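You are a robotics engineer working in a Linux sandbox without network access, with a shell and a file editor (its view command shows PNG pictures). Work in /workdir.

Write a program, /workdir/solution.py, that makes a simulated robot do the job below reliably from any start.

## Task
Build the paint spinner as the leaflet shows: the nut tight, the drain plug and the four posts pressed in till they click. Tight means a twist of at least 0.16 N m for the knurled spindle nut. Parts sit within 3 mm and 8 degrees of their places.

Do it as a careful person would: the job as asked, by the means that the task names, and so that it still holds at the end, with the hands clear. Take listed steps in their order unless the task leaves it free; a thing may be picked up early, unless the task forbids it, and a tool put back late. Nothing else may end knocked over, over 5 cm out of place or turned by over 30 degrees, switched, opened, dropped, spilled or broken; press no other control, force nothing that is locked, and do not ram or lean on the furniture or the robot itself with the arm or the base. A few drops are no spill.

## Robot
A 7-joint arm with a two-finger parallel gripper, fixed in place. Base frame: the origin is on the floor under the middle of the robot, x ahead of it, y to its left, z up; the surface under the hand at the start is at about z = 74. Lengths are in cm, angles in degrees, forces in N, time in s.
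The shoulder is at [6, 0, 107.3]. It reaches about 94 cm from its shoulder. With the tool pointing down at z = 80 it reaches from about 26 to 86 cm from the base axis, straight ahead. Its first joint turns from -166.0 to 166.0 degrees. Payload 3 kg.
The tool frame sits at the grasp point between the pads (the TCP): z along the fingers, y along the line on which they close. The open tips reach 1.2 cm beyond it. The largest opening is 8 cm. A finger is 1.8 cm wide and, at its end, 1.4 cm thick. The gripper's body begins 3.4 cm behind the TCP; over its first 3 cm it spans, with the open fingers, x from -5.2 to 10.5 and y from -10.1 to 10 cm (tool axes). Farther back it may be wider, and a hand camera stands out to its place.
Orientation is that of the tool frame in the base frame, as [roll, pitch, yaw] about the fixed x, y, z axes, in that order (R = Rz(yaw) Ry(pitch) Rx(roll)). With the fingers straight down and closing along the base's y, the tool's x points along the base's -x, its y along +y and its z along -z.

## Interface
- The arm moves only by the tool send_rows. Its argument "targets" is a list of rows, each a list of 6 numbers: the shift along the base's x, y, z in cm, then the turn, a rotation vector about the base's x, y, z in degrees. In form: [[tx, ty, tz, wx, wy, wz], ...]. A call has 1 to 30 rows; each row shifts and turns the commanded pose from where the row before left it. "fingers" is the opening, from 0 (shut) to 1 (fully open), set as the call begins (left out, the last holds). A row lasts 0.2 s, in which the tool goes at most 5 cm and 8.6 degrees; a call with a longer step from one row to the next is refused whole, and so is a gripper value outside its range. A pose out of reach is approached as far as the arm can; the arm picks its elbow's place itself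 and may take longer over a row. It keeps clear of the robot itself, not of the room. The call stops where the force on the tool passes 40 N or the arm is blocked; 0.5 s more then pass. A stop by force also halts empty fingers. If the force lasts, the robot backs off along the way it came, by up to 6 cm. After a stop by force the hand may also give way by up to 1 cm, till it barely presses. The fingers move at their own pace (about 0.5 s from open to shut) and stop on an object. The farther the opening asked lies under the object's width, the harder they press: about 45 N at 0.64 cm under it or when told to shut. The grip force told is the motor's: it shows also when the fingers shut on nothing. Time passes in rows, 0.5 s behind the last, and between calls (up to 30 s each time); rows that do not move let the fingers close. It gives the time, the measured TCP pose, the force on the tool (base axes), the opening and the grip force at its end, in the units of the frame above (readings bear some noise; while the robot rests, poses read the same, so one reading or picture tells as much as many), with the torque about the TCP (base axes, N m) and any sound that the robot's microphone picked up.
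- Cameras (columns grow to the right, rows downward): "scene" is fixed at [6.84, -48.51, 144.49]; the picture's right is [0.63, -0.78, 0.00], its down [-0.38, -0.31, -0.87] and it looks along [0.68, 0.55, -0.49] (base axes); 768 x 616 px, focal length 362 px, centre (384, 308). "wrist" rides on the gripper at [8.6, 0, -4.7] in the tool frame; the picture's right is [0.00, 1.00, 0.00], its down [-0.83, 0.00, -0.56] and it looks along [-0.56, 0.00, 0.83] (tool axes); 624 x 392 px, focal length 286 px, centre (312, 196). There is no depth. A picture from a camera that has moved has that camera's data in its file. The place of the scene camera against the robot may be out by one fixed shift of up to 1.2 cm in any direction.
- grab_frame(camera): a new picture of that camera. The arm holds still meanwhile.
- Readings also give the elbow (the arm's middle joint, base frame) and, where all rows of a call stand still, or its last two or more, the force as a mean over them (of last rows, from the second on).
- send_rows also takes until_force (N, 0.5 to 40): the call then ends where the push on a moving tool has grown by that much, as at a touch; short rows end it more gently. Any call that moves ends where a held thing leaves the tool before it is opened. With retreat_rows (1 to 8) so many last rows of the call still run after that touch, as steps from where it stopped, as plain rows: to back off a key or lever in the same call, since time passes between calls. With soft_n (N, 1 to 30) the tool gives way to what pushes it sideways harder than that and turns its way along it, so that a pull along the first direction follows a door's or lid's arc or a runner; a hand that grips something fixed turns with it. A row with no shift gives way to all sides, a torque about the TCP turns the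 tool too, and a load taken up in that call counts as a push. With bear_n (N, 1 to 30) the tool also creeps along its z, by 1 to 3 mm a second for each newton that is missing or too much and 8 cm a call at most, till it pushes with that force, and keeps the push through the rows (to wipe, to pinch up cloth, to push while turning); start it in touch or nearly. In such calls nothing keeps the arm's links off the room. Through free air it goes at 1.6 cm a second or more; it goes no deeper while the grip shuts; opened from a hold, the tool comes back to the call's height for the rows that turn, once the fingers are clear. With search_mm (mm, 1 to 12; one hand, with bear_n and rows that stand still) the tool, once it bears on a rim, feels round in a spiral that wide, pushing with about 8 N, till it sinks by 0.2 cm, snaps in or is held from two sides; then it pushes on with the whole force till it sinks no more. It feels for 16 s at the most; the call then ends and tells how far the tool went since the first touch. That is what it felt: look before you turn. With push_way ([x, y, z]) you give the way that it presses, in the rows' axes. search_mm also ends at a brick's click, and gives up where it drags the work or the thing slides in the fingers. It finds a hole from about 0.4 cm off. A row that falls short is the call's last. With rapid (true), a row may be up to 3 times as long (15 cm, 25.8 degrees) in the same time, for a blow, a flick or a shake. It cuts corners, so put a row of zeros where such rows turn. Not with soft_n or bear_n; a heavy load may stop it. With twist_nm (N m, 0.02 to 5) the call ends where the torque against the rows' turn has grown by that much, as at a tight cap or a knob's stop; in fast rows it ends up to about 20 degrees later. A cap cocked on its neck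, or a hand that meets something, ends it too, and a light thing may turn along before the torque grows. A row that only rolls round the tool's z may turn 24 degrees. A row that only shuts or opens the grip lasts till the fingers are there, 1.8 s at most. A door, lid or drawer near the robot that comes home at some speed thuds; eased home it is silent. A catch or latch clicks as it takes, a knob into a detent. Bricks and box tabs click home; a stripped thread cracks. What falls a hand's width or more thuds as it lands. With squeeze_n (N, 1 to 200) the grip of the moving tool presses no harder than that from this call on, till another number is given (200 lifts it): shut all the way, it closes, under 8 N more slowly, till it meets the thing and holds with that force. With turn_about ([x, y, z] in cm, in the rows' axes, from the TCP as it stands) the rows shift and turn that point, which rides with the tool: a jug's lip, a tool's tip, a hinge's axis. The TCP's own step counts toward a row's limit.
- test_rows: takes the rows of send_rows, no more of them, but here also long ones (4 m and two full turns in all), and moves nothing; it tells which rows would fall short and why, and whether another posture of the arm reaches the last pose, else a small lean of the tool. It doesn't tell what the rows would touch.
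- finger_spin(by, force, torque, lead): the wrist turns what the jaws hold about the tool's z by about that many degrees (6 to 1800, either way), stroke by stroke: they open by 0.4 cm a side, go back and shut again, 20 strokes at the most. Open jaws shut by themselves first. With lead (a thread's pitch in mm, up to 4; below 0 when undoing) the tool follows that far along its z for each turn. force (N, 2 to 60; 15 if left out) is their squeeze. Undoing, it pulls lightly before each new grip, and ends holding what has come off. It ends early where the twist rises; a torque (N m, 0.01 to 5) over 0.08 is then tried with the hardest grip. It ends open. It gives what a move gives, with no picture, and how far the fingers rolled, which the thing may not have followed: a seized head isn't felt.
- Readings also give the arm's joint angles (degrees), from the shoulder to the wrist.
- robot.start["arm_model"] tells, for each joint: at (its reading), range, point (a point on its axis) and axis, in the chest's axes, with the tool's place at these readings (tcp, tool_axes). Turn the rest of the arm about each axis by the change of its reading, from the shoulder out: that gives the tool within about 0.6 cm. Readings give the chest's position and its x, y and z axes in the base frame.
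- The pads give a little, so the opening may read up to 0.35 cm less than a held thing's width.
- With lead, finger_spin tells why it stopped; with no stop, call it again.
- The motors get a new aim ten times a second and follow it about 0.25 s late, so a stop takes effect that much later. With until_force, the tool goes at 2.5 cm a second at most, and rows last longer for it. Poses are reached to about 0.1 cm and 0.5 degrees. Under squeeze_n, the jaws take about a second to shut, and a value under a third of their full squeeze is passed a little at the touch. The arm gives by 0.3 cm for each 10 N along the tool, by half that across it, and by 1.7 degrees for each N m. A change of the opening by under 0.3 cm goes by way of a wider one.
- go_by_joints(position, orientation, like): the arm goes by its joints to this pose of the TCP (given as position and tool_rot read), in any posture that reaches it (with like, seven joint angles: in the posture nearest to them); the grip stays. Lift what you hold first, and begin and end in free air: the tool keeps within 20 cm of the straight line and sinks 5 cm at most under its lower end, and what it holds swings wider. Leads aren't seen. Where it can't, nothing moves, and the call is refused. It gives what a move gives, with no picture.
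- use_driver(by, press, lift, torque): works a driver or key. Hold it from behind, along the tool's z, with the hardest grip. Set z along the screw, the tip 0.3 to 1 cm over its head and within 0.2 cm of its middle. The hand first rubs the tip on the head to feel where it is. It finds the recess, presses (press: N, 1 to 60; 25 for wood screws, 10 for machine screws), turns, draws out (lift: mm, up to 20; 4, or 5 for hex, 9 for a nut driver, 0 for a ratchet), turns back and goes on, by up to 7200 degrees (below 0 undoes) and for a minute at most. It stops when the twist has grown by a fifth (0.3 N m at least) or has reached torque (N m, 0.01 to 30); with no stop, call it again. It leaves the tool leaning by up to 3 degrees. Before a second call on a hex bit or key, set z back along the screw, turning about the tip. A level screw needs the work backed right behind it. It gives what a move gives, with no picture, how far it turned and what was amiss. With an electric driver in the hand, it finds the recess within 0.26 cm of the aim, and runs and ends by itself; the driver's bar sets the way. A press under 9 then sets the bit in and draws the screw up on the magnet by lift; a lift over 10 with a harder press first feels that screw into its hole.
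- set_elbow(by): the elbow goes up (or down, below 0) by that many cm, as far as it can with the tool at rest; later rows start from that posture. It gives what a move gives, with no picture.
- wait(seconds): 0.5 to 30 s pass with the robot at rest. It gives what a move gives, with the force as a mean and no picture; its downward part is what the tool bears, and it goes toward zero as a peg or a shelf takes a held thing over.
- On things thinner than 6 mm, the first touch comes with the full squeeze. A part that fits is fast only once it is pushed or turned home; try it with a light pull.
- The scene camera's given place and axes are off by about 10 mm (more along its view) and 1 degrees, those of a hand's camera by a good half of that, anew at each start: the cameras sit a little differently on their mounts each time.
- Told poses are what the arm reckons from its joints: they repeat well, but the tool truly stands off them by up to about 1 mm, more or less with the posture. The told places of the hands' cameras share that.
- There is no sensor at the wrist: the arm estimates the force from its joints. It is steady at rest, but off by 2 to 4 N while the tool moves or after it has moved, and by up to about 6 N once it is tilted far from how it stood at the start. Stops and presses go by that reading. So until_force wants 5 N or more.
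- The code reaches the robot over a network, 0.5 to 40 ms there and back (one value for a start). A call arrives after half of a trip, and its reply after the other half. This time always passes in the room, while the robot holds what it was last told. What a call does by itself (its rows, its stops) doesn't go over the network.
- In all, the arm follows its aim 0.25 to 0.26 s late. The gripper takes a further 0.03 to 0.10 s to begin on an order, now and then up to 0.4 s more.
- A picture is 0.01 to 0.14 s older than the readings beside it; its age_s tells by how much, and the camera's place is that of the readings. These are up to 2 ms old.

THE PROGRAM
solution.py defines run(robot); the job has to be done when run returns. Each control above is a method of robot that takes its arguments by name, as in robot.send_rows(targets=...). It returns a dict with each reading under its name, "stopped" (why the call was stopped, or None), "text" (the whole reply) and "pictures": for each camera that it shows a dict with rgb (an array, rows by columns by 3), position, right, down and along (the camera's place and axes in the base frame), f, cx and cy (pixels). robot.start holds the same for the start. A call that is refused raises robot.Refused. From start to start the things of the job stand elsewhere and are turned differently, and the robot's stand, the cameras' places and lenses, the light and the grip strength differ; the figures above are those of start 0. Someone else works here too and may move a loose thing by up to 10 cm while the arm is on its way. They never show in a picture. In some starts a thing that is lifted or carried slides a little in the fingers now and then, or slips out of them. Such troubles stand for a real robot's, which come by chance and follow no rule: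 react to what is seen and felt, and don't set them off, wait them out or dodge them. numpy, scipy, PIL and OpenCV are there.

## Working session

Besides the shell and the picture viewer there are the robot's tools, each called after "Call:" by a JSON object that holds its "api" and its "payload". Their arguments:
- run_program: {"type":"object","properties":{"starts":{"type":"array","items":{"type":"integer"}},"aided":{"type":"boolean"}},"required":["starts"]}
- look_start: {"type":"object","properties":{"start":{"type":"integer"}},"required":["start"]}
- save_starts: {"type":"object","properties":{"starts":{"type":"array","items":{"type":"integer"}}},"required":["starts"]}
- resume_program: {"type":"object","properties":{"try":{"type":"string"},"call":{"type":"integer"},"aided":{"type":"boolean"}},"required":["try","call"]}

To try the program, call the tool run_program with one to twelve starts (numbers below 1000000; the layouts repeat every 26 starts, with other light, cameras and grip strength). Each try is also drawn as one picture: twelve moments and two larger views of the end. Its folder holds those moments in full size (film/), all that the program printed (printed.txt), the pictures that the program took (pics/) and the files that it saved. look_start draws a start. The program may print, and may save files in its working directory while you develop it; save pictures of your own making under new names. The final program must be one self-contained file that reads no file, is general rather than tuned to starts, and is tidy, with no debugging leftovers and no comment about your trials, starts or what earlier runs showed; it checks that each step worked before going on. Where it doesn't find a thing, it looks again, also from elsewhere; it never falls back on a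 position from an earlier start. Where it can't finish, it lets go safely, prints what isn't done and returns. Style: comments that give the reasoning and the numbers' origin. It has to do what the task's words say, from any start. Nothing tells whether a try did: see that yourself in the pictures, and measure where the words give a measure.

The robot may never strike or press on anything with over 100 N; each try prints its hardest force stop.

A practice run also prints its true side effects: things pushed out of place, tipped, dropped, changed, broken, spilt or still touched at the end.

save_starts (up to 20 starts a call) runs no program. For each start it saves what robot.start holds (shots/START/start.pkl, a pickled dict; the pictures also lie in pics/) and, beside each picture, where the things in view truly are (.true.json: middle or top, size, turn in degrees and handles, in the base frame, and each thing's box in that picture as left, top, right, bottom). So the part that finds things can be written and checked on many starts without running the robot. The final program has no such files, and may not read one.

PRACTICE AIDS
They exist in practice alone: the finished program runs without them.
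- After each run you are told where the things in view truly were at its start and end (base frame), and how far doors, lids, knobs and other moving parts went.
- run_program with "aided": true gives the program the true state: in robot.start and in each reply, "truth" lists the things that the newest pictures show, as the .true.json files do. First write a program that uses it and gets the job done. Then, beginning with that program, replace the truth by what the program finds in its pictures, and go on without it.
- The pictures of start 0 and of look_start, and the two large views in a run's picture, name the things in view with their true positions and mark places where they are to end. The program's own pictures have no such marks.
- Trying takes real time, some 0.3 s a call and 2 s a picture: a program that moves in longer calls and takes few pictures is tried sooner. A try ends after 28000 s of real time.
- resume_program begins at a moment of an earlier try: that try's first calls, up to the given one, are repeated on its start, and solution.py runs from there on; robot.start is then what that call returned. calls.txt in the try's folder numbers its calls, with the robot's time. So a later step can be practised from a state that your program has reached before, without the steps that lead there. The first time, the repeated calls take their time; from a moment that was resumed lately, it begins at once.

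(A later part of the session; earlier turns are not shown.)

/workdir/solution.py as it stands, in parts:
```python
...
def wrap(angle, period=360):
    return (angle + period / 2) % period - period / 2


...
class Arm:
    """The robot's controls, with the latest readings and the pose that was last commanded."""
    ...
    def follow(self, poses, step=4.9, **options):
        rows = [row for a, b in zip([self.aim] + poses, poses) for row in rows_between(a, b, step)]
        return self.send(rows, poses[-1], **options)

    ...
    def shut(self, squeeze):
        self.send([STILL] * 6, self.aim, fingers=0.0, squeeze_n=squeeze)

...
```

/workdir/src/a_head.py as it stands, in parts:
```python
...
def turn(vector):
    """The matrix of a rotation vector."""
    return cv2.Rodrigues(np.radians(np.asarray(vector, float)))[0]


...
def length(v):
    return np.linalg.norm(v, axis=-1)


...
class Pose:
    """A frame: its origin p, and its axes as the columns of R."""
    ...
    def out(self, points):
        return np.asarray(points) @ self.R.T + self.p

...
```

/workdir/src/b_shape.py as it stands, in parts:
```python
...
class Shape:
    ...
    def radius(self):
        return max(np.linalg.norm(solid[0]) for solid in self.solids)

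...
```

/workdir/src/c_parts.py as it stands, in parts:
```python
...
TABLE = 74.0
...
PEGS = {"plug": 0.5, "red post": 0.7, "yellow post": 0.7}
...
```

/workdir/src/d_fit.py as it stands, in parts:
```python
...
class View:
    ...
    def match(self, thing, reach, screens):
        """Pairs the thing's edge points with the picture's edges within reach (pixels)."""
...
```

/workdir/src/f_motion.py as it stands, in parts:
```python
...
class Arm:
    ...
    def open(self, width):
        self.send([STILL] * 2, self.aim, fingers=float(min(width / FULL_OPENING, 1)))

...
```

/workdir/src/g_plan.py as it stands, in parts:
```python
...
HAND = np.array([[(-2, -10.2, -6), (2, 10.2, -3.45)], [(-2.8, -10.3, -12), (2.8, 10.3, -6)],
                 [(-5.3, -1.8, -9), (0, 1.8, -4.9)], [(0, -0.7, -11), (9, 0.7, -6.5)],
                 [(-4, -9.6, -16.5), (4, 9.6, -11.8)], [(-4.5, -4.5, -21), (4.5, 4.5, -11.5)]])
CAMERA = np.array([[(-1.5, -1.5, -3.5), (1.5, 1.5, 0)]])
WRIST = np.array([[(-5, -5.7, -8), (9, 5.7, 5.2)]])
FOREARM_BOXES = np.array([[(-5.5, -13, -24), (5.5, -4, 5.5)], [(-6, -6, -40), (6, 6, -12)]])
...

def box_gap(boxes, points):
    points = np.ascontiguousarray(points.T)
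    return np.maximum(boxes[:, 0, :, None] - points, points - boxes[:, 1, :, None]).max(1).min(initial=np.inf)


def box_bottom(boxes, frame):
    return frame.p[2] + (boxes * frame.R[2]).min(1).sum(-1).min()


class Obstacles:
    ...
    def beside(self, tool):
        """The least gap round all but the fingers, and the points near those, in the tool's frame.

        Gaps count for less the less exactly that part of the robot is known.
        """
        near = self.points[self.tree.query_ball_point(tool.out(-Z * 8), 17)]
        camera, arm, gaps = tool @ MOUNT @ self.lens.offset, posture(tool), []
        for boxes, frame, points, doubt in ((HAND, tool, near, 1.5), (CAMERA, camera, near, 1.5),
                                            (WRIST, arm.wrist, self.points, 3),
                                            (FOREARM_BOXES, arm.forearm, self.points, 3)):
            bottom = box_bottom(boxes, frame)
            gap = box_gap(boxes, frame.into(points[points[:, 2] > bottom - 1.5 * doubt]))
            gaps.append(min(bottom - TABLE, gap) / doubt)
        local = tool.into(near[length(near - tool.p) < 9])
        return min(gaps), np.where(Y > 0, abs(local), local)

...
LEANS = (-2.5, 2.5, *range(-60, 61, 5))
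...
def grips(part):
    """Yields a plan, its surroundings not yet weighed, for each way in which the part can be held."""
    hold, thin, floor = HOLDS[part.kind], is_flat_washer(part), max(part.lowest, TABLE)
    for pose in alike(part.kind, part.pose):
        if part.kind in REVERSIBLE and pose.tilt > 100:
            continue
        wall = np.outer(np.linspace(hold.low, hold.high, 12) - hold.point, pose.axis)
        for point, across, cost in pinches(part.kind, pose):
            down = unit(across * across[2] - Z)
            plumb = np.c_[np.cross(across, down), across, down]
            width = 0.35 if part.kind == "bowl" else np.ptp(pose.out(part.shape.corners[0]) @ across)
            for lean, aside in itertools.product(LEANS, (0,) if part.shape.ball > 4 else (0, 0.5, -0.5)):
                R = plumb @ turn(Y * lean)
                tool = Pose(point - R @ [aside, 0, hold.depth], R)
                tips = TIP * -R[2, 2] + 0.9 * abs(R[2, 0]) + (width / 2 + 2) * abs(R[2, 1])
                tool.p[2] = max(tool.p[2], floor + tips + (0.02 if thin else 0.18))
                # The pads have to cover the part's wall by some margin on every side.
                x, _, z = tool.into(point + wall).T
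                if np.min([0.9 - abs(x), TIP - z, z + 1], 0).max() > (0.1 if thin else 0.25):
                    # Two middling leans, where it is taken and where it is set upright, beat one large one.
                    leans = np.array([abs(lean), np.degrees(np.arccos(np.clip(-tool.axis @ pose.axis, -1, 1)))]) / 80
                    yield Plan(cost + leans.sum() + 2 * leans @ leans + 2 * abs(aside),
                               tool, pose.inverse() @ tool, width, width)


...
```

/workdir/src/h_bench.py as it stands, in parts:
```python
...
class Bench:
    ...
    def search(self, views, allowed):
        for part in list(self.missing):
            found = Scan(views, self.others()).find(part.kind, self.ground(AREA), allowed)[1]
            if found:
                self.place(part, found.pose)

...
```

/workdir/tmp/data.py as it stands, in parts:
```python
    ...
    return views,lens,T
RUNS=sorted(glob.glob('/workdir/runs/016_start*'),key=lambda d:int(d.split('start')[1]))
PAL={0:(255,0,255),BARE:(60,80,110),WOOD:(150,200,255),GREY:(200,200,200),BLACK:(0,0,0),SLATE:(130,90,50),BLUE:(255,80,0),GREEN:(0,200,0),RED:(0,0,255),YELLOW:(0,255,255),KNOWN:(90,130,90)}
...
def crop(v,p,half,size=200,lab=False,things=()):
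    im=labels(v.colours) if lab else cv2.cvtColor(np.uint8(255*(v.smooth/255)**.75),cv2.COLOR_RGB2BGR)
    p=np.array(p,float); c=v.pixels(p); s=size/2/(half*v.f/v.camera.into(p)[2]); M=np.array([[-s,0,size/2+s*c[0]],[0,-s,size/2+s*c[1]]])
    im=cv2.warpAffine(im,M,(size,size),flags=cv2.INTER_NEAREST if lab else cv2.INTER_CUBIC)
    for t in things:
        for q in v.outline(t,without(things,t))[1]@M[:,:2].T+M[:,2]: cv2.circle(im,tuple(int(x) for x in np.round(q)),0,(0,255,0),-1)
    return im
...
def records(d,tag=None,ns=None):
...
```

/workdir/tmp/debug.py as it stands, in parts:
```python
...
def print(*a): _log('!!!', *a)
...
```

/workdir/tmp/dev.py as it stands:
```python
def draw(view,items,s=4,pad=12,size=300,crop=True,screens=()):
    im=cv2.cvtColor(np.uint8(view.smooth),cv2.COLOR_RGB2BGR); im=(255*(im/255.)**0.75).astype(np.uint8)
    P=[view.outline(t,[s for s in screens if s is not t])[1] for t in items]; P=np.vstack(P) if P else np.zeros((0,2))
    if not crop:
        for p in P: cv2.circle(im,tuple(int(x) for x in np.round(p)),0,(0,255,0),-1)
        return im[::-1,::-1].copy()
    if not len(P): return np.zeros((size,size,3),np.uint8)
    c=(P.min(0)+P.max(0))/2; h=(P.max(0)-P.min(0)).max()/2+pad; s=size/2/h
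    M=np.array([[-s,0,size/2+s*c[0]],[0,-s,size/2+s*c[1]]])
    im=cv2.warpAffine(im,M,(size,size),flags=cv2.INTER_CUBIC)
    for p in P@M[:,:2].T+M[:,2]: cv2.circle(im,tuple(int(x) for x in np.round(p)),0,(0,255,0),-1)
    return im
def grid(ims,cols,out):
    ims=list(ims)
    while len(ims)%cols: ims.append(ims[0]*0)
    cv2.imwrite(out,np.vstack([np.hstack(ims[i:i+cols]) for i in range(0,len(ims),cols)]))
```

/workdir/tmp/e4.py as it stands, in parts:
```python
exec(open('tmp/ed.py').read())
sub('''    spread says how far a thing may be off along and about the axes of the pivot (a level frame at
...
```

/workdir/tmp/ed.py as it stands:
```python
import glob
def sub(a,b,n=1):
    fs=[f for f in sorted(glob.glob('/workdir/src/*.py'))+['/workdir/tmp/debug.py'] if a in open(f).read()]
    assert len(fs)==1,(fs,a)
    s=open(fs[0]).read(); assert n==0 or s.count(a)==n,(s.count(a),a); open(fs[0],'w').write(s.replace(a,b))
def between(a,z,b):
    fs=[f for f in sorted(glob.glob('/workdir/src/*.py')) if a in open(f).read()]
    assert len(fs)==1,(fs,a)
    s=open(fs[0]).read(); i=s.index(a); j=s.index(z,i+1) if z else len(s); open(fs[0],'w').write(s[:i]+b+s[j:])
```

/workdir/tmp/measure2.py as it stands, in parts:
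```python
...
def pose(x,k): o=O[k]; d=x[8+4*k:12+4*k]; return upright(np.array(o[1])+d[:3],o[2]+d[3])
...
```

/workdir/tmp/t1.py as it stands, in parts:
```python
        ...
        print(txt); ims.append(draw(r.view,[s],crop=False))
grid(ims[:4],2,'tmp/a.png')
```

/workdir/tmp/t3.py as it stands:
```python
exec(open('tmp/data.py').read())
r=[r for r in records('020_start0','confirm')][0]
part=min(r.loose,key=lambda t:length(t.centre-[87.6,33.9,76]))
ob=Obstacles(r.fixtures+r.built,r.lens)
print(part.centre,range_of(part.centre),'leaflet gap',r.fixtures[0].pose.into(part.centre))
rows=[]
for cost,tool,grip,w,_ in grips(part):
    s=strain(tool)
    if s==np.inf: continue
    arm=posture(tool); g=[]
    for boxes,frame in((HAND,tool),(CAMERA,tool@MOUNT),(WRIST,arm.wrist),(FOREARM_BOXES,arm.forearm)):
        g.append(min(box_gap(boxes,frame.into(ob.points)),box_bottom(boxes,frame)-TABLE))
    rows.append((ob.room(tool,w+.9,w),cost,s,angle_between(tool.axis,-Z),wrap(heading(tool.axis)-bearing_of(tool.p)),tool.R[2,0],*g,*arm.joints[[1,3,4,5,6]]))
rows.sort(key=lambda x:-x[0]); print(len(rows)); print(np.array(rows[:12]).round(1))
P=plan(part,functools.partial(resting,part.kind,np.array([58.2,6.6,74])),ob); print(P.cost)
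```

```bash
cd /workdir && cat > tmp/e5.py <<'EOF'
exec(open('tmp/ed.py').read())
between('def box_gap(boxes, points):','def box_bottom','''def box_gap(boxes, points, rounding=0.0):
    """The least distance of the points from the boxes, whose edges are rounded with that radius."""
    points = np.ascontiguousarray(points.T)
    beyond = np.maximum(boxes[:, 0, :, None] - points, points - boxes[:, 1, :, None]) + rounding
    return np.sqrt(np.sum(np.maximum(beyond, 0) ** 2, 1).min(initial=np.inf)) - rounding


''')
sub('''        for boxes, frame, points, doubt in ((HAND, tool, near, 1.5), (CAMERA, camera, near, 1.5),
                                            (WRIST, arm.wrist, self.points, 3),
                                            (FOREARM_BOXES, arm.forearm, self.points, 3)):
''','''        for boxes, rounding, frame, points, doubt in (
                (HAND, 0.5, tool, near, 1.5), (CAMERA, 0, camera, near, 1.5),
                (WRIST, 3, arm.wrist, self.points, 3), (FOREARM_BOXES, 3, arm.forearm, self.points, 3)):
''')
sub('bottom - 1.5 * doubt]))','bottom - 1.5 * doubt]), rounding)')
sub('''            for lean, aside in itertools.product(LEANS, (0,) if part.shape.ball > 4 else (0, 0.5, -0.5)):
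                R = plumb @ turn(Y * lean)
                tool = Pose(point - R @ [aside, 0, hold.depth], R)
''','''            for lean, aside, short in itertools.product(LEANS, asides, shorts):
                R = plumb @ turn(Y * lean)
                tool = Pose(point - R @ [aside, 0, hold.depth + short], R)
''')
sub('''max(part.lowest, TABLE)
''','''max(part.lowest, TABLE)
    # At a pinch, a small part can be taken off the pads' middle, and a pin with just their ends.
    asides, shorts = (0,) if part.shape.ball > 4 else (0, 0.5, -0.5), (0, 1) if part.kind in PEGS else (0,)
''')
sub('+ 2 * abs(aside),\n','+ 2 * abs(aside) + 2 * short,\n')
EOF
python tmp/e5.py; sed -i 's/for boxes,frame in((HAND,tool),(CAMERA,tool@MOUNT),(WRIST,arm.wrist),(FOREARM_BOXES,arm.forearm))/for boxes,frame,rr in((HAND,tool,.5),(CAMERA,tool@MOUNT,0),(WRIST,arm.wrist,3),(FOREARM_BOXES,arm.forearm,3))/; s/frame.into(ob.points))/frame.into(ob.points),rr)/' tmp/t3.py; export OMP_NUM_THREADS=1 OPENBLAS_NUM_THREADS=1; time python tmp/t3.py
```

```text
[87.7  33.86 76.05] 88.43630072000744 leaflet gap [-17.46   9.24   7.35]
317
[[   0.     4.3    0.7   30.    -2.5   -0.5    0.2    0.5    0.     1.4   80.    41.7   -2.9   28.3    4.9]
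 [   0.     4.3    0.7   30.    -2.5    0.5    0.2    7.5    0.     1.4   80.    41.7   -2.9   28.3 -175.1]
 [  -0.     4.3    0.8   30.     7.6   -0.5   -0.     0.5    0.6    1.1   80.4   40.8    8.8   29.2  -14.6]
 [  -0.     4.3    1.6   30.     7.6    0.5   -0.     7.5    0.6    1.1   80.4   40.8    8.8   29.2 -194.6]
 [  -0.1    4.8    1.3   50.    37.8    0.8   -0.1   11.1    3.1    2.6   83.    37.    63.1   34.1   92.9]
 [  -0.1    4.3    0.9   30.   -12.6    0.5    0.6    7.4   -0.4    1.9   81.2   39.1  -12.7   31.  -157.7]
 [  -0.1    4.3    0.9   30.   -12.6   -0.5    0.     0.    -0.4    1.9   81.2   39.1  -12.7   31.    22.3]
 [  -0.2    4.6    0.7   35.    -2.5   -0.6   -0.2    0.1   -0.4    1.2   80.5   42.6   -3.1   22.     4.9]
 [  -0.2    4.6    0.7   35.    -2.5    0.6   -0.2    7.9   -0.4    1.2   80.5   42.6   -3.1   22.  -175.1]
 [  -0.2    6.3    1.    55.    37.7    0.8   -0.3   11.     3.4    3.3   82.2   39.    71.2   33.8   86.4]
 [  -0.3    4.6    0.9   35.   -12.5    0.6    0.1    7.8   -0.8    1.6   81.4   40.   -17.5   25.2 -153.5]
 [  -0.3    4.6    0.9   35.   -12.5   -0.6    0.1    0.    -0.8    1.6   81.4   40.   -17.5   25.2   26.5]]
inf
real	0m7.072s
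user	0m6.961s
sys	0m0.104s
```

```bash
cd /workdir && for d in runs/019_* runs/020_*; do grep -B1 "'bear_n': 10" $d/io.txt | grep -v '^--' | sed -E "s/ send_r \{'targets': \(\[[^]]*\], [0-9]+\), / /; s/, 'search_mm[^}]*//; s/ T \[.*w / w /; s/ j \[.*//" | sed "s|^|${d#runs/} |" | head -8; done | cut -c1-140; echo; grep -h "grip: held" runs/020_*/out.txt | python -c "
import sys,re,numpy as np
for l in sys.stdin:
    m=re.search(r'held (.*) true \[(.*?)\] err \[(.*?)\] tilt (\d+)/(\d+).*\(tool\) \[(.*?)\] (.*)',l)
    if not m or m[1] in('bowl',): continue
    e=np.array(m[3].split(),float); s=np.array(m[6].split(),float)
    if float(m[2].split(',')[2])>89.5 and (np.linalg.norm(e)>.2 or np.linalg.norm(s)>.22 or float(m[7])>5): print(m[1],e,m[4],m[5],'seen',s,m[7])
"
```

```text
019_start13 116 'until_force': 6} -> 172.6 [52.21, 53.92, 83.73] [179.3, 0.3, -129.7] F [-0.9, 0.8, -0.1] w lies on the row's line, as far a
019_start13 117 'bear_n': 10} -> 178.6 [52.57, 53.67, 81.63] [169.6, 0.9, -130.6] F [1.6, 1.7, 0.7] w the measured one 
019_start13 118 'until_force': 6} -> 181.1 [52.49, 53.87, 80.1] [169.5, 0.9, -131.3] F [1.6, 3.1, -1.6] w lies on the row's line, as far alo
019_start13 119 'bear_n': 10} -> 184.0 [52.79, 54.18, 79.5] [166.7, -0.3, -129.7] F [-0.4, 1.0, 1.1] w the measured one 
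019_start13 267 'until_force': 6} -> 425.2 [43.08, 61.53, 86.0] [180.0, 0.1, -120.0] F [-1.1, -0.6, -1.1] w 5.15 24.8
019_start13 268 'bear_n': 10} -> 429.9 [43.04, 61.46, 85.51] [180.0, 0.6, -120.0] F [-0.1, 1.2, -0.5] w the measured one 
019_start13 372 'until_force': 6} -> 585.7 [43.1, 61.56, 88.78] [180.0, -2.7, -120.1] F [-0.6, 0.5, -0.2] w 2.62 25.3
019_start13 373 'bear_n': 10} -> 591.9 [43.21, 61.72, 88.48] [-179.5, -2.7, -120.4] F [-2.2, -0.5, 2.6] w the measured one 
019_start17 225 'until_force': 6} -> 339.5 [68.99, 8.02, 85.99] [179.9, -0.1, -169.9] F [2.5, -0.8, -0.4] w 3.7 26.9
019_start17 226 'bear_n': 10} -> 346.1 [68.9, 7.93, 85.47] [179.8, 0.3, -169.6] F [2.0, 0.9, -0.5] w the measured one 
019_start2 118 'until_force': 6} -> 188.3 [63.04, 28.28, 83.55] [-178.6, -0.1, -149.9] F [-0.4, -2.0, 0.4] w lies on the row's line, as far 
019_start2 119 'bear_n': 10} -> 193.4 [63.06, 28.24, 79.62] [-179.6, 0.4, -152.1] F [-0.4, -2.5, 0.0] w the measured one 
020_start0 197 'until_force': 6} -> 309.4 [74.0, 33.04, 86.03] [-179.8, 0.0, -149.9] F [-0.1, -1.8, 1.0] w 2.11 30.0
020_start0 198 'bear_n': 10} -> 314.0 [74.01, 33.01, 85.5] [-179.7, 0.4, -149.8] F [1.1, 0.0, -0.1] w the measured one 
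020_start0 247 'until_force': 6} -> 394.9 [74.08, 32.99, 86.02] [-180.0, 0.4, -150.3] F [4.1, 0.8, 2.0] w 5.26 23.7
020_start0 248 'bear_n': 10} -> 399.8 [74.09, 33.0, 85.49] [180.0, 0.6, -150.3] F [0.8, -1.1, 2.0] w the measured one 
020_start0 352 'until_force': 6} -> 555.7 [74.09, 32.98, 90.09] [-179.9, 0.0, -150.1] F [-0.2, -1.3, 1.6] w lies on the row's line, as far a
020_start0 353 'bear_n': 10} -> 559.2 [73.9, 32.93, 88.41] [-179.9, 0.3, -150.1] F [0.7, -0.9, 1.6] w the measured one 
020_start1 172 'until_force': 6} -> 266.6 [43.1, 61.53, 86.39] [-179.9, 0.0, -120.2] F [0.3, -0.5, 0.8] w lies on the row's line, as far alo
020_start1 173 'bear_n': 10} -> 273.2 [43.07, 61.59, 85.37] [-180.0, 0.2, -120.5] F [0.3, 0.1, 2.4] w the measured one 
020_start4 260 'until_force': 6} -> 413.7 [68.98, 17.93, 86.0] [-179.9, -0.1, -160.0] F [-0.5, 0.2, 0.5] w 2.05 21.1
020_start4 261 'bear_n': 10} -> 417.3 [69.01, 18.0, 85.47] [179.9, 0.3, -160.1] F [-0.2, 0.1, 0.0] w the measured one 
020_start4 483 'until_force': 6} -> 767.5 [68.87, 17.99, 90.45] [-180.0, 15.0, -169.7] F [0.9, -1.6, -0.1] w lies on the row's line, as far 
020_start4 484 'bear_n': 10} -> 773.8 [68.88, 17.94, 89.86] [-179.9, 15.1, -169.6] F [-0.3, -2.3, 0.9] w the measured one 
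020_start6 342 'until_force': 6} -> 552.2 [68.84, 23.03, 85.96] [180.0, 19.9, -160.1] F [-0.8, 0.6, 0.2] w 5.21 24.3
020_start6 343 'bear_n': 10} -> 562.1 [68.55, 22.78, 85.22] [-179.9, 21.0, -160.4] F [-4.9, -4.3, 2.6] w the measured one 
020_start6 369 'until_force': 6} -> 599.9 [68.92, 23.11, 90.43] [-179.9, -0.1, -159.7] F [-0.4, -0.8, 0.9] w lies on the row's line, as far 
020_start6 370 'bear_n': 10} -> 603.5 [68.82, 23.04, 89.02] [-179.8, 0.2, -159.7] F [-0.8, 0.8, 2.0] w the measured one 
020_start6 371 'until_force': 6} -> 604.6 [68.81, 23.04, 89.02] [-179.8, 0.2, -159.7] F [-0.8, 1.5, 1.5] w lies on the row's line, as far al
020_start6 372 'bear_n': 10} -> 609.3 [68.77, 22.91, 85.5] [-179.9, 0.4, -159.7] F [-0.4, -0.5, 1.6] w the measured one 
020_start6 399 'until_force': 6} -> 652.1 [69.0, 23.05, 88.49] [180.0, -0.1, -85.9] F [0.1, 0.4, 3.0] w lies on the row's line, as far along
020_start6 400 'bear_n': 10} -> 657.0 [68.71, 22.85, 86.96] [-179.8, 0.0, -85.9] F [0.3, 0.2, 1.0] w the measured one 
020_start7 312 'until_force': 6} -> 492.8 [69.04, 27.97, 87.28] [179.9, 0.1, -89.2] F [1.1, -0.2, 1.8] w 2.69 25.8
020_start7 313 'bear_n': 10} -> 498.9 [68.9, 27.84, 87.29] [-179.5, 0.4, -89.5] F [2.0, -0.4, -0.7] w the measured one 
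020_start7 314 'until_force': 6} -> 499.9 [68.91, 27.85, 87.29] [-179.6, 0.4, -89.5] F [-0.3, -0.9, 4.5] w 2.69 25.3
020_start7 315 'bear_n': 10} -> 505.3 [69.05, 28.05, 87.3] [-179.8, 0.1, -89.7] F [-2.1, -1.2, -1.0] w the measured one 
020_start7 316 'until_force': 6} -> 506.6 [69.05, 28.05, 87.3] [-179.8, 0.1, -89.7] F [-1.3, -0.6, 0.2] w lies on the row's line, as far alo
020_start7 317 'bear_n': 10} -> 511.4 [68.88, 27.89, 87.3] [-179.0, 0.2, -89.8] F [3.2, -0.8, -1.6] w the measured one 
020_start7 318 'until_force': 6} -> 512.4 [68.89, 27.89, 87.3] [-179.1, 0.2, -89.8] F [0.4, -1.4, 3.9] w 2.69 26.1
020_start7 319 'bear_n': 10} -> 517.7 [69.06, 28.04, 87.29] [-179.4, -0.2, -90.0] F [-1.6, -1.5, -0.6] w the measured one 

washer [-0.1  -0.16  0.18] 0 0 seen [ 0.07 -0.01  0.02] 0.9
yellow post [ 0.05 -0.05  0.11] 0 0 seen [-0.41  0.07  0.49] 6.0
bearing [-0.09 -0.04  0.2 ] 0 1 seen [ 0.24  0.01 -0.04] 3.6
hub [ 0.08 -0.02  0.01] 0 0 seen [ 0.26  0.04 -0.14] 3.9
yellow arm [ 0.09 -0.05 -0.02] 0 0 seen [ 0.21  0.01 -0.08] 1.1
nut [ 0.15 -0.07  0.01] 0 0 seen [ 0.5  -0.01 -0.24] 2.2
yellow post [-0.02 -0.04  0.09] 0 0 seen [ 0.48  0.02 -0.16] 3.5
yellow post [ 0.   -0.08  0.03] 0 0 seen [ 0.23  0.   -0.03] 0.1
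sleeve [0.13 0.07 0.18] 0 2 seen [ 0.01 -0.02  0.14] 2.0
washer [-0.02  0.11  0.18] 0 0 seen [-0.06 -0.02  0.13] 0.9
yellow post [ 0.01  0.11 -0.07] 0 0 seen [ 0.28 -0.05 -0.19] 2.5
red arm [-0.03  0.07  0.32] 0 0 seen [ 0.04 -0.04  0.2 ] 1.8
red arm [-0.02  0.01  0.17] 0 1 seen [-0.   -0.03  0.22] 0.4
red post [ 0.08 -0.01 -0.12] 0 1 seen [ 0.14  0.   -0.23] 0.7
yellow post [ 0.07  0.06 -0.03] 0 0 seen [ 0.22 -0.03 -0.13] 2.7
red post [-0.03  0.04 -0.09] 0 0 seen [ 0.24 -0.   -0.21] 1.8
yellow post [-0.12 -0.    0.2 ] 0 0 seen [ 0.5  -0.01 -0.25] 1.2
```

```bash
cd /workdir && grep "LOSE look" runs/020_*/out.txt | sed -E 's/ +/ /g' | cut -c1-140; cat > tmp/t4.py <<'EOF'
exec(open('tmp/data.py').read())
import re
ims=[]
for d in sorted(glob.glob('/workdir/runs/'+sys.argv[1])):
    for l in open(d+'/out.txt'):
        m=re.match(r' *(\d+) +LOSE look (.*?) (?:true )?\[(.*?)\]',l)
        if not m: continue
        r=next(records(d,ns=[int(m[1])])); p=np.array(m[3].replace(',',' ').split(),float)
        t=min([t for t in r.loose if t.kind==m[2]],key=lambda t:length(t.centre-p))
        ims+=[crop(r.view,t.centre,6,200,things=[t]),crop(r.view,t.centre,6,200,True)]; cv2.putText(ims[-2],d[-7:]+' '+m[1],(3,12),0,.4,(0,255,0))
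grid(ims,6,'tmp/a.png')
EOF
python tmp/t4.py '020_*'
```

```text
runs/020_start0/out.txt: 146 LOSE look red post true [87.6, 33.9, 76.0] err [ 0.1 -0.04 0.05] tilt 0/0
runs/020_start1/out.txt: 100 LOSE look yellow post true [29.9, 63.9, 75.6] err [ 0.06 -0.1 0.05] tilt 0/0
runs/020_start4/out.txt: 190 LOSE look yellow post true [65.7, 5.0, 75.6] err [-0.11 -0.03 0.05] tilt 0/0
runs/020_start5/out.txt: 133 LOSE look plug true [69.3, -48.4, 75.3] err [0.07 0.09 0.05] tilt 0/0
runs/020_start5/out.txt: 133 LOSE look red post true [76.4, -38.0, 76.0] err [0.05 0.11 0.05] tilt 0/0
runs/020_start6/out.txt: 649 LOSE look nut true [52.3, -9.0, 74.7] err [-8.02 -3.55 0. ] tilt 0/0
```

View /workdir/tmp/a.png

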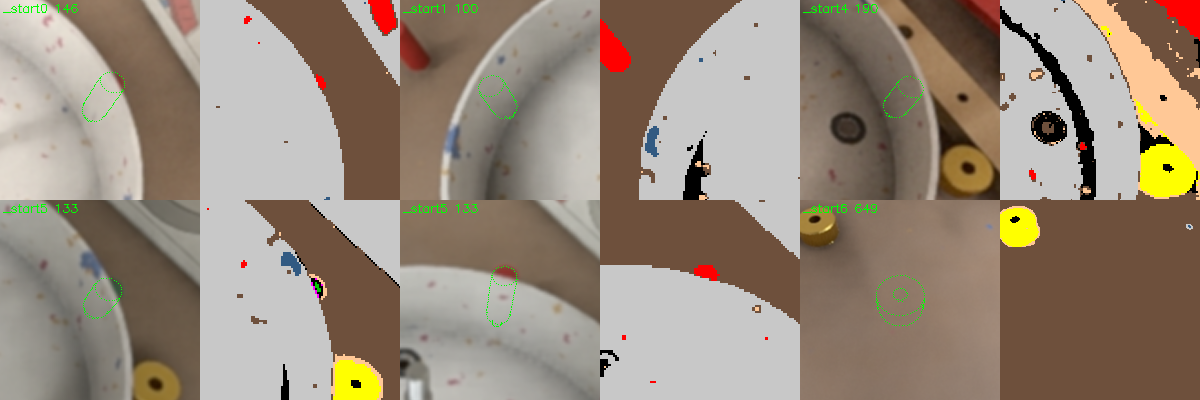

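```bash
cd /workdir && for d in runs/020_*; do grep -A1 "twist_nm" $d/io.txt | grep -v '^--' | python -c "
import sys,re
L=[re.search(r'-> \S+ (\[.*?\]) (\[.*?\]) F (\[.*?\]) T (\[.*?\]) w (\S+) (\S+)',l) for l in sys.stdin]
print('$d'[-7:],[(round(((eval(a[2])[2]-eval(b[2])[2])+180)%360-180,1),round(eval(a[4])[2]-eval(b[4])[2],2),a[6]) for a,b in zip(L[::2],L[1::2])])
"; grep finger_spin $d/out.txt | sed -E 's/ +/ /g; s/F \[.*\] w//' | cut -c1-90; done
```

```text
_start0 [(0.5, 0.17, '21.2'), (0.5, 0.22, '25.0')]
 390 ~ finger_spin [74.04, 32.96, 89.57]  4.24 720.0 
 394 ~ finger_spin [74.02, 33.02, 89.4]  4.24 720.0 
 398 ~ finger_spin [74.01, 32.89, 89.04]  4.28 692.0 the twist at the wrist rose to the to
_start1 []
_start3 [(0.0, 0.03, '20.3'), (0.0, 0.13, '20.3')]
 353 ~ finger_spin [68.92, 17.97, 89.35]  4.27 720.0 
 357 ~ finger_spin [68.95, 18.01, 89.16]  4.17 720.0 
 361 ~ finger_spin [68.94, 18.06, 89.11]  4.17 710.0 the twist at the wrist rose to the to
_start4 [(0.0, 0.13, '22.6'), (0.5, 0.2, '22.2')]
 499 ~ finger_spin [69.0, 17.97, 89.45]  4.22 720.0 
 503 ~ finger_spin [68.99, 17.92, 89.26]  4.22 720.0 
 508 ~ finger_spin [69.11, 17.9, 89.23]  4.22 662.0 the twist at the wrist rose to the tor
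_start5 []
_start6 [(0.3, 0.01, '19.5'), (0.0, 0.13, '19.0')]
 697 ~ finger_spin [68.8, 22.87, 89.12]  4.27 720.0 
 702 ~ finger_spin [68.78, 22.86, 88.76]  4.27 720.0 
 707 ~ finger_spin [68.81, 22.87, 88.53]  4.3 710.0 the twist at the wrist rose to the tor
_start7 [(0.6, 0.26, '20.1'), (0.0, 0.05, '21.3')]
 553 ~ finger_spin [68.91, 27.83, 89.41]  4.17 720.0 
 558 ~ finger_spin [68.95, 27.95, 89.16]  4.17 720.0 
 562 ~ finger_spin [68.92, 27.89, 88.92]  4.17 710.0 the twist at the wrist rose to the to
_start8 [(0.5, 0.26, '21.9'), (0.5, 0.3, '21.3')]
 389 ~ finger_spin [68.94, 38.05, 89.37]  4.22 720.0 
 393 ~ finger_spin [68.94, 38.07, 89.15]  4.22 720.0 
 397 ~ finger_spin [68.96, 38.01, 88.9]  4.18 692.0 the twist at the wrist rose to the tor
```

```bash
cd /workdir && cat > tmp/p_twist.py <<'EOF'

def run(robot):
    arm=Arm(robot); out=open('out.txt','w'); home=arm.aim
    for sq,step,n in ((22,1.5,24),(22,1.5,16),(27,1.5,20)):
        arm.shut(sq); y0=arm.pose.yaw; L=[]
        for k in range(1,n+1):
            arm.follow([Pose(arm.aim.p,turn(-Z*step)@arm.aim.R)])
            L.append(f"{wrap(arm.pose.yaw-y0)+k*step:.1f}/{arm.reply['torque'][2]:.2f}")
        y=arm.pose.yaw; arm.open(4.2); print(sq,*L,'spring %.1f'%wrap(y-arm.pose.yaw),arm.reply['torque'][2],arm.heard,file=out,flush=True)
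        arm.follow([home])
    for a in (3,3,5,5,8,8,12,12):
        arm.shut(22); arm.follow([Pose(arm.aim.p,turn(-Z*a*k/4)@arm.aim.R) for k in range(1,5)])
        y=arm.pose.yaw; t=arm.reply['torque'][2]; arm.open(4.2); print(a,'spring %.1f %.2f'%(wrap(y-arm.pose.yaw),t-arm.reply['torque'][2]),arm.heard,file=out,flush=True)
EOF
cat src/*.py tmp/p_twist.py > solution.py
```

```text
(no output)
```

Call:
{"api": "resume_program", "payload": {"try": "020_start3", "call": 364}}

```text
start 3: the program ran to its end; ended at 779 s after 93 calls; force stops 0; side effects: none; picture: runs/021_start3/film.png
truly, at the start (base frame, cm): splash bowl middle [61.9, 51.6, 76.5], turned -82.0 degrees; spacer sleeve middle [39.0, -4.5, 74.7], turned 175.0 degrees; ball bearing middle [44.3, -20.6, 74.5], turned -81.0 degrees; paint shield middle [76.9, -31.5, 74.6], turned 166.0 degrees; spinner hub middle [44.8, -1.8, 75.6], turned 96.0 degrees; wide washer middle [79.3, -23.3, 74.1], turned -107.0 degrees; red spinner arm middle [71.2, -4.5, 75.8], turned 9.0 degrees; yellow spinner arm middle [74.1, -11.7, 75.8], turned 5.0 degrees; drain plug middle [85.8, -0.7, 75.3], turned -111.0 degrees; red canvas post middle [73.4, -22.2, 76.0], turned 102.0 degrees; red canvas post middle [82.3, 9.4, 76.0], turned 6.0 degrees; yellow canvas post middle [53.3, 30.1, 75.6], turned -81.0 degrees; yellow canvas post middle [93.3, -15.0, 75.6], turned -96.0 degrees; knurled spindle nut middle [63.4, -17.7, 74.7], turned -9.0 degrees
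truly, at the end (base frame, cm): splash bowl middle [69.0, 18.1, 78.5], turned -93.0 degrees; paint shield middle [69.0, 18.1, 83.3], turned 136.0 degrees; spinner hub middle [68.9, 18.0, 85.6], turned -89.0 degrees; wide washer middle [69.0, 18.0, 87.3], turned -85.0 degrees; red spinner arm middle [68.9, 18.0, 86.0], turned 92.0 degrees; yellow spinner arm middle [68.9, 18.1, 86.8], turned 1.0 degrees; drain plug middle [59.7, 18.6, 77.3], turned 109.0 degrees; yellow canvas post middle [53.3, 30.1, 75.6], turned -81.0 degrees; yellow canvas post middle [93.3, -15.0, 75.6], turned -96.0 degrees; knurled spindle nut middle [69.0, 18.0, 88.2], turned 10.0 degrees; cast spinner foot middle [69.0, 18.0, 81.4], turned -90.0 degrees; leaflet middle [101.0, 22.2, 87.3], turned -90.0 degrees
```

```bash
cd /workdir && cat runs/021*/out.txt
```

```text
22 0.4/0.01 0.3/0.06 0.3/0.06 0.4/0.18 0.3/0.04 0.3/0.07 0.4/0.09 0.2/0.25 0.3/0.14 0.2/0.06 0.2/0.06 0.5/-0.06 0.1/-0.05 0.4/-0.09 0.2/-0.26 0.1/-0.25 0.1/-0.16 0.1/-0.06 0.2/-0.09 0.2/-0.19 -0.1/-0.25 -0.1/-0.12 0.1/-0.03 0.5/0.10 spring 0.5 -0.08 
22 0.2/-0.25 0.2/-0.26 0.4/-0.16 0.6/0.19 0.7/0.07 0.6/0.02 0.7/0.07 0.6/0.06 0.6/0.15 0.5/-0.06 0.5/-0.01 0.3/-0.07 0.4/-0.21 0.2/-0.09 0.5/-0.30 0.2/-0.10 spring 0.0 -0.19 
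27 0.3/-0.35 0.4/-0.27 0.5/0.02 0.6/0.08 0.7/0.21 0.8/0.25 0.7/0.11 0.7/0.16 0.6/-0.07 0.6/0.02 0.8/0.04 0.8/-0.07 0.8/0.06 0.7/-0.03 0.6/0.04 0.5/-0.12 0.6/-0.05 0.3/-0.07 0.3/-0.13 0.2/-0.20 spring 0.0 -0.32 
3 spring 0.0 -0.02 
3 spring 0.5 0.18 
5 spring 0.5 0.31 
5 spring 0.5 0.19 
8 spring 0.0 0.20 
8 spring 0.0 0.02 
12 spring 0.5 0.25 
12 spring 0.0 0.08 
```

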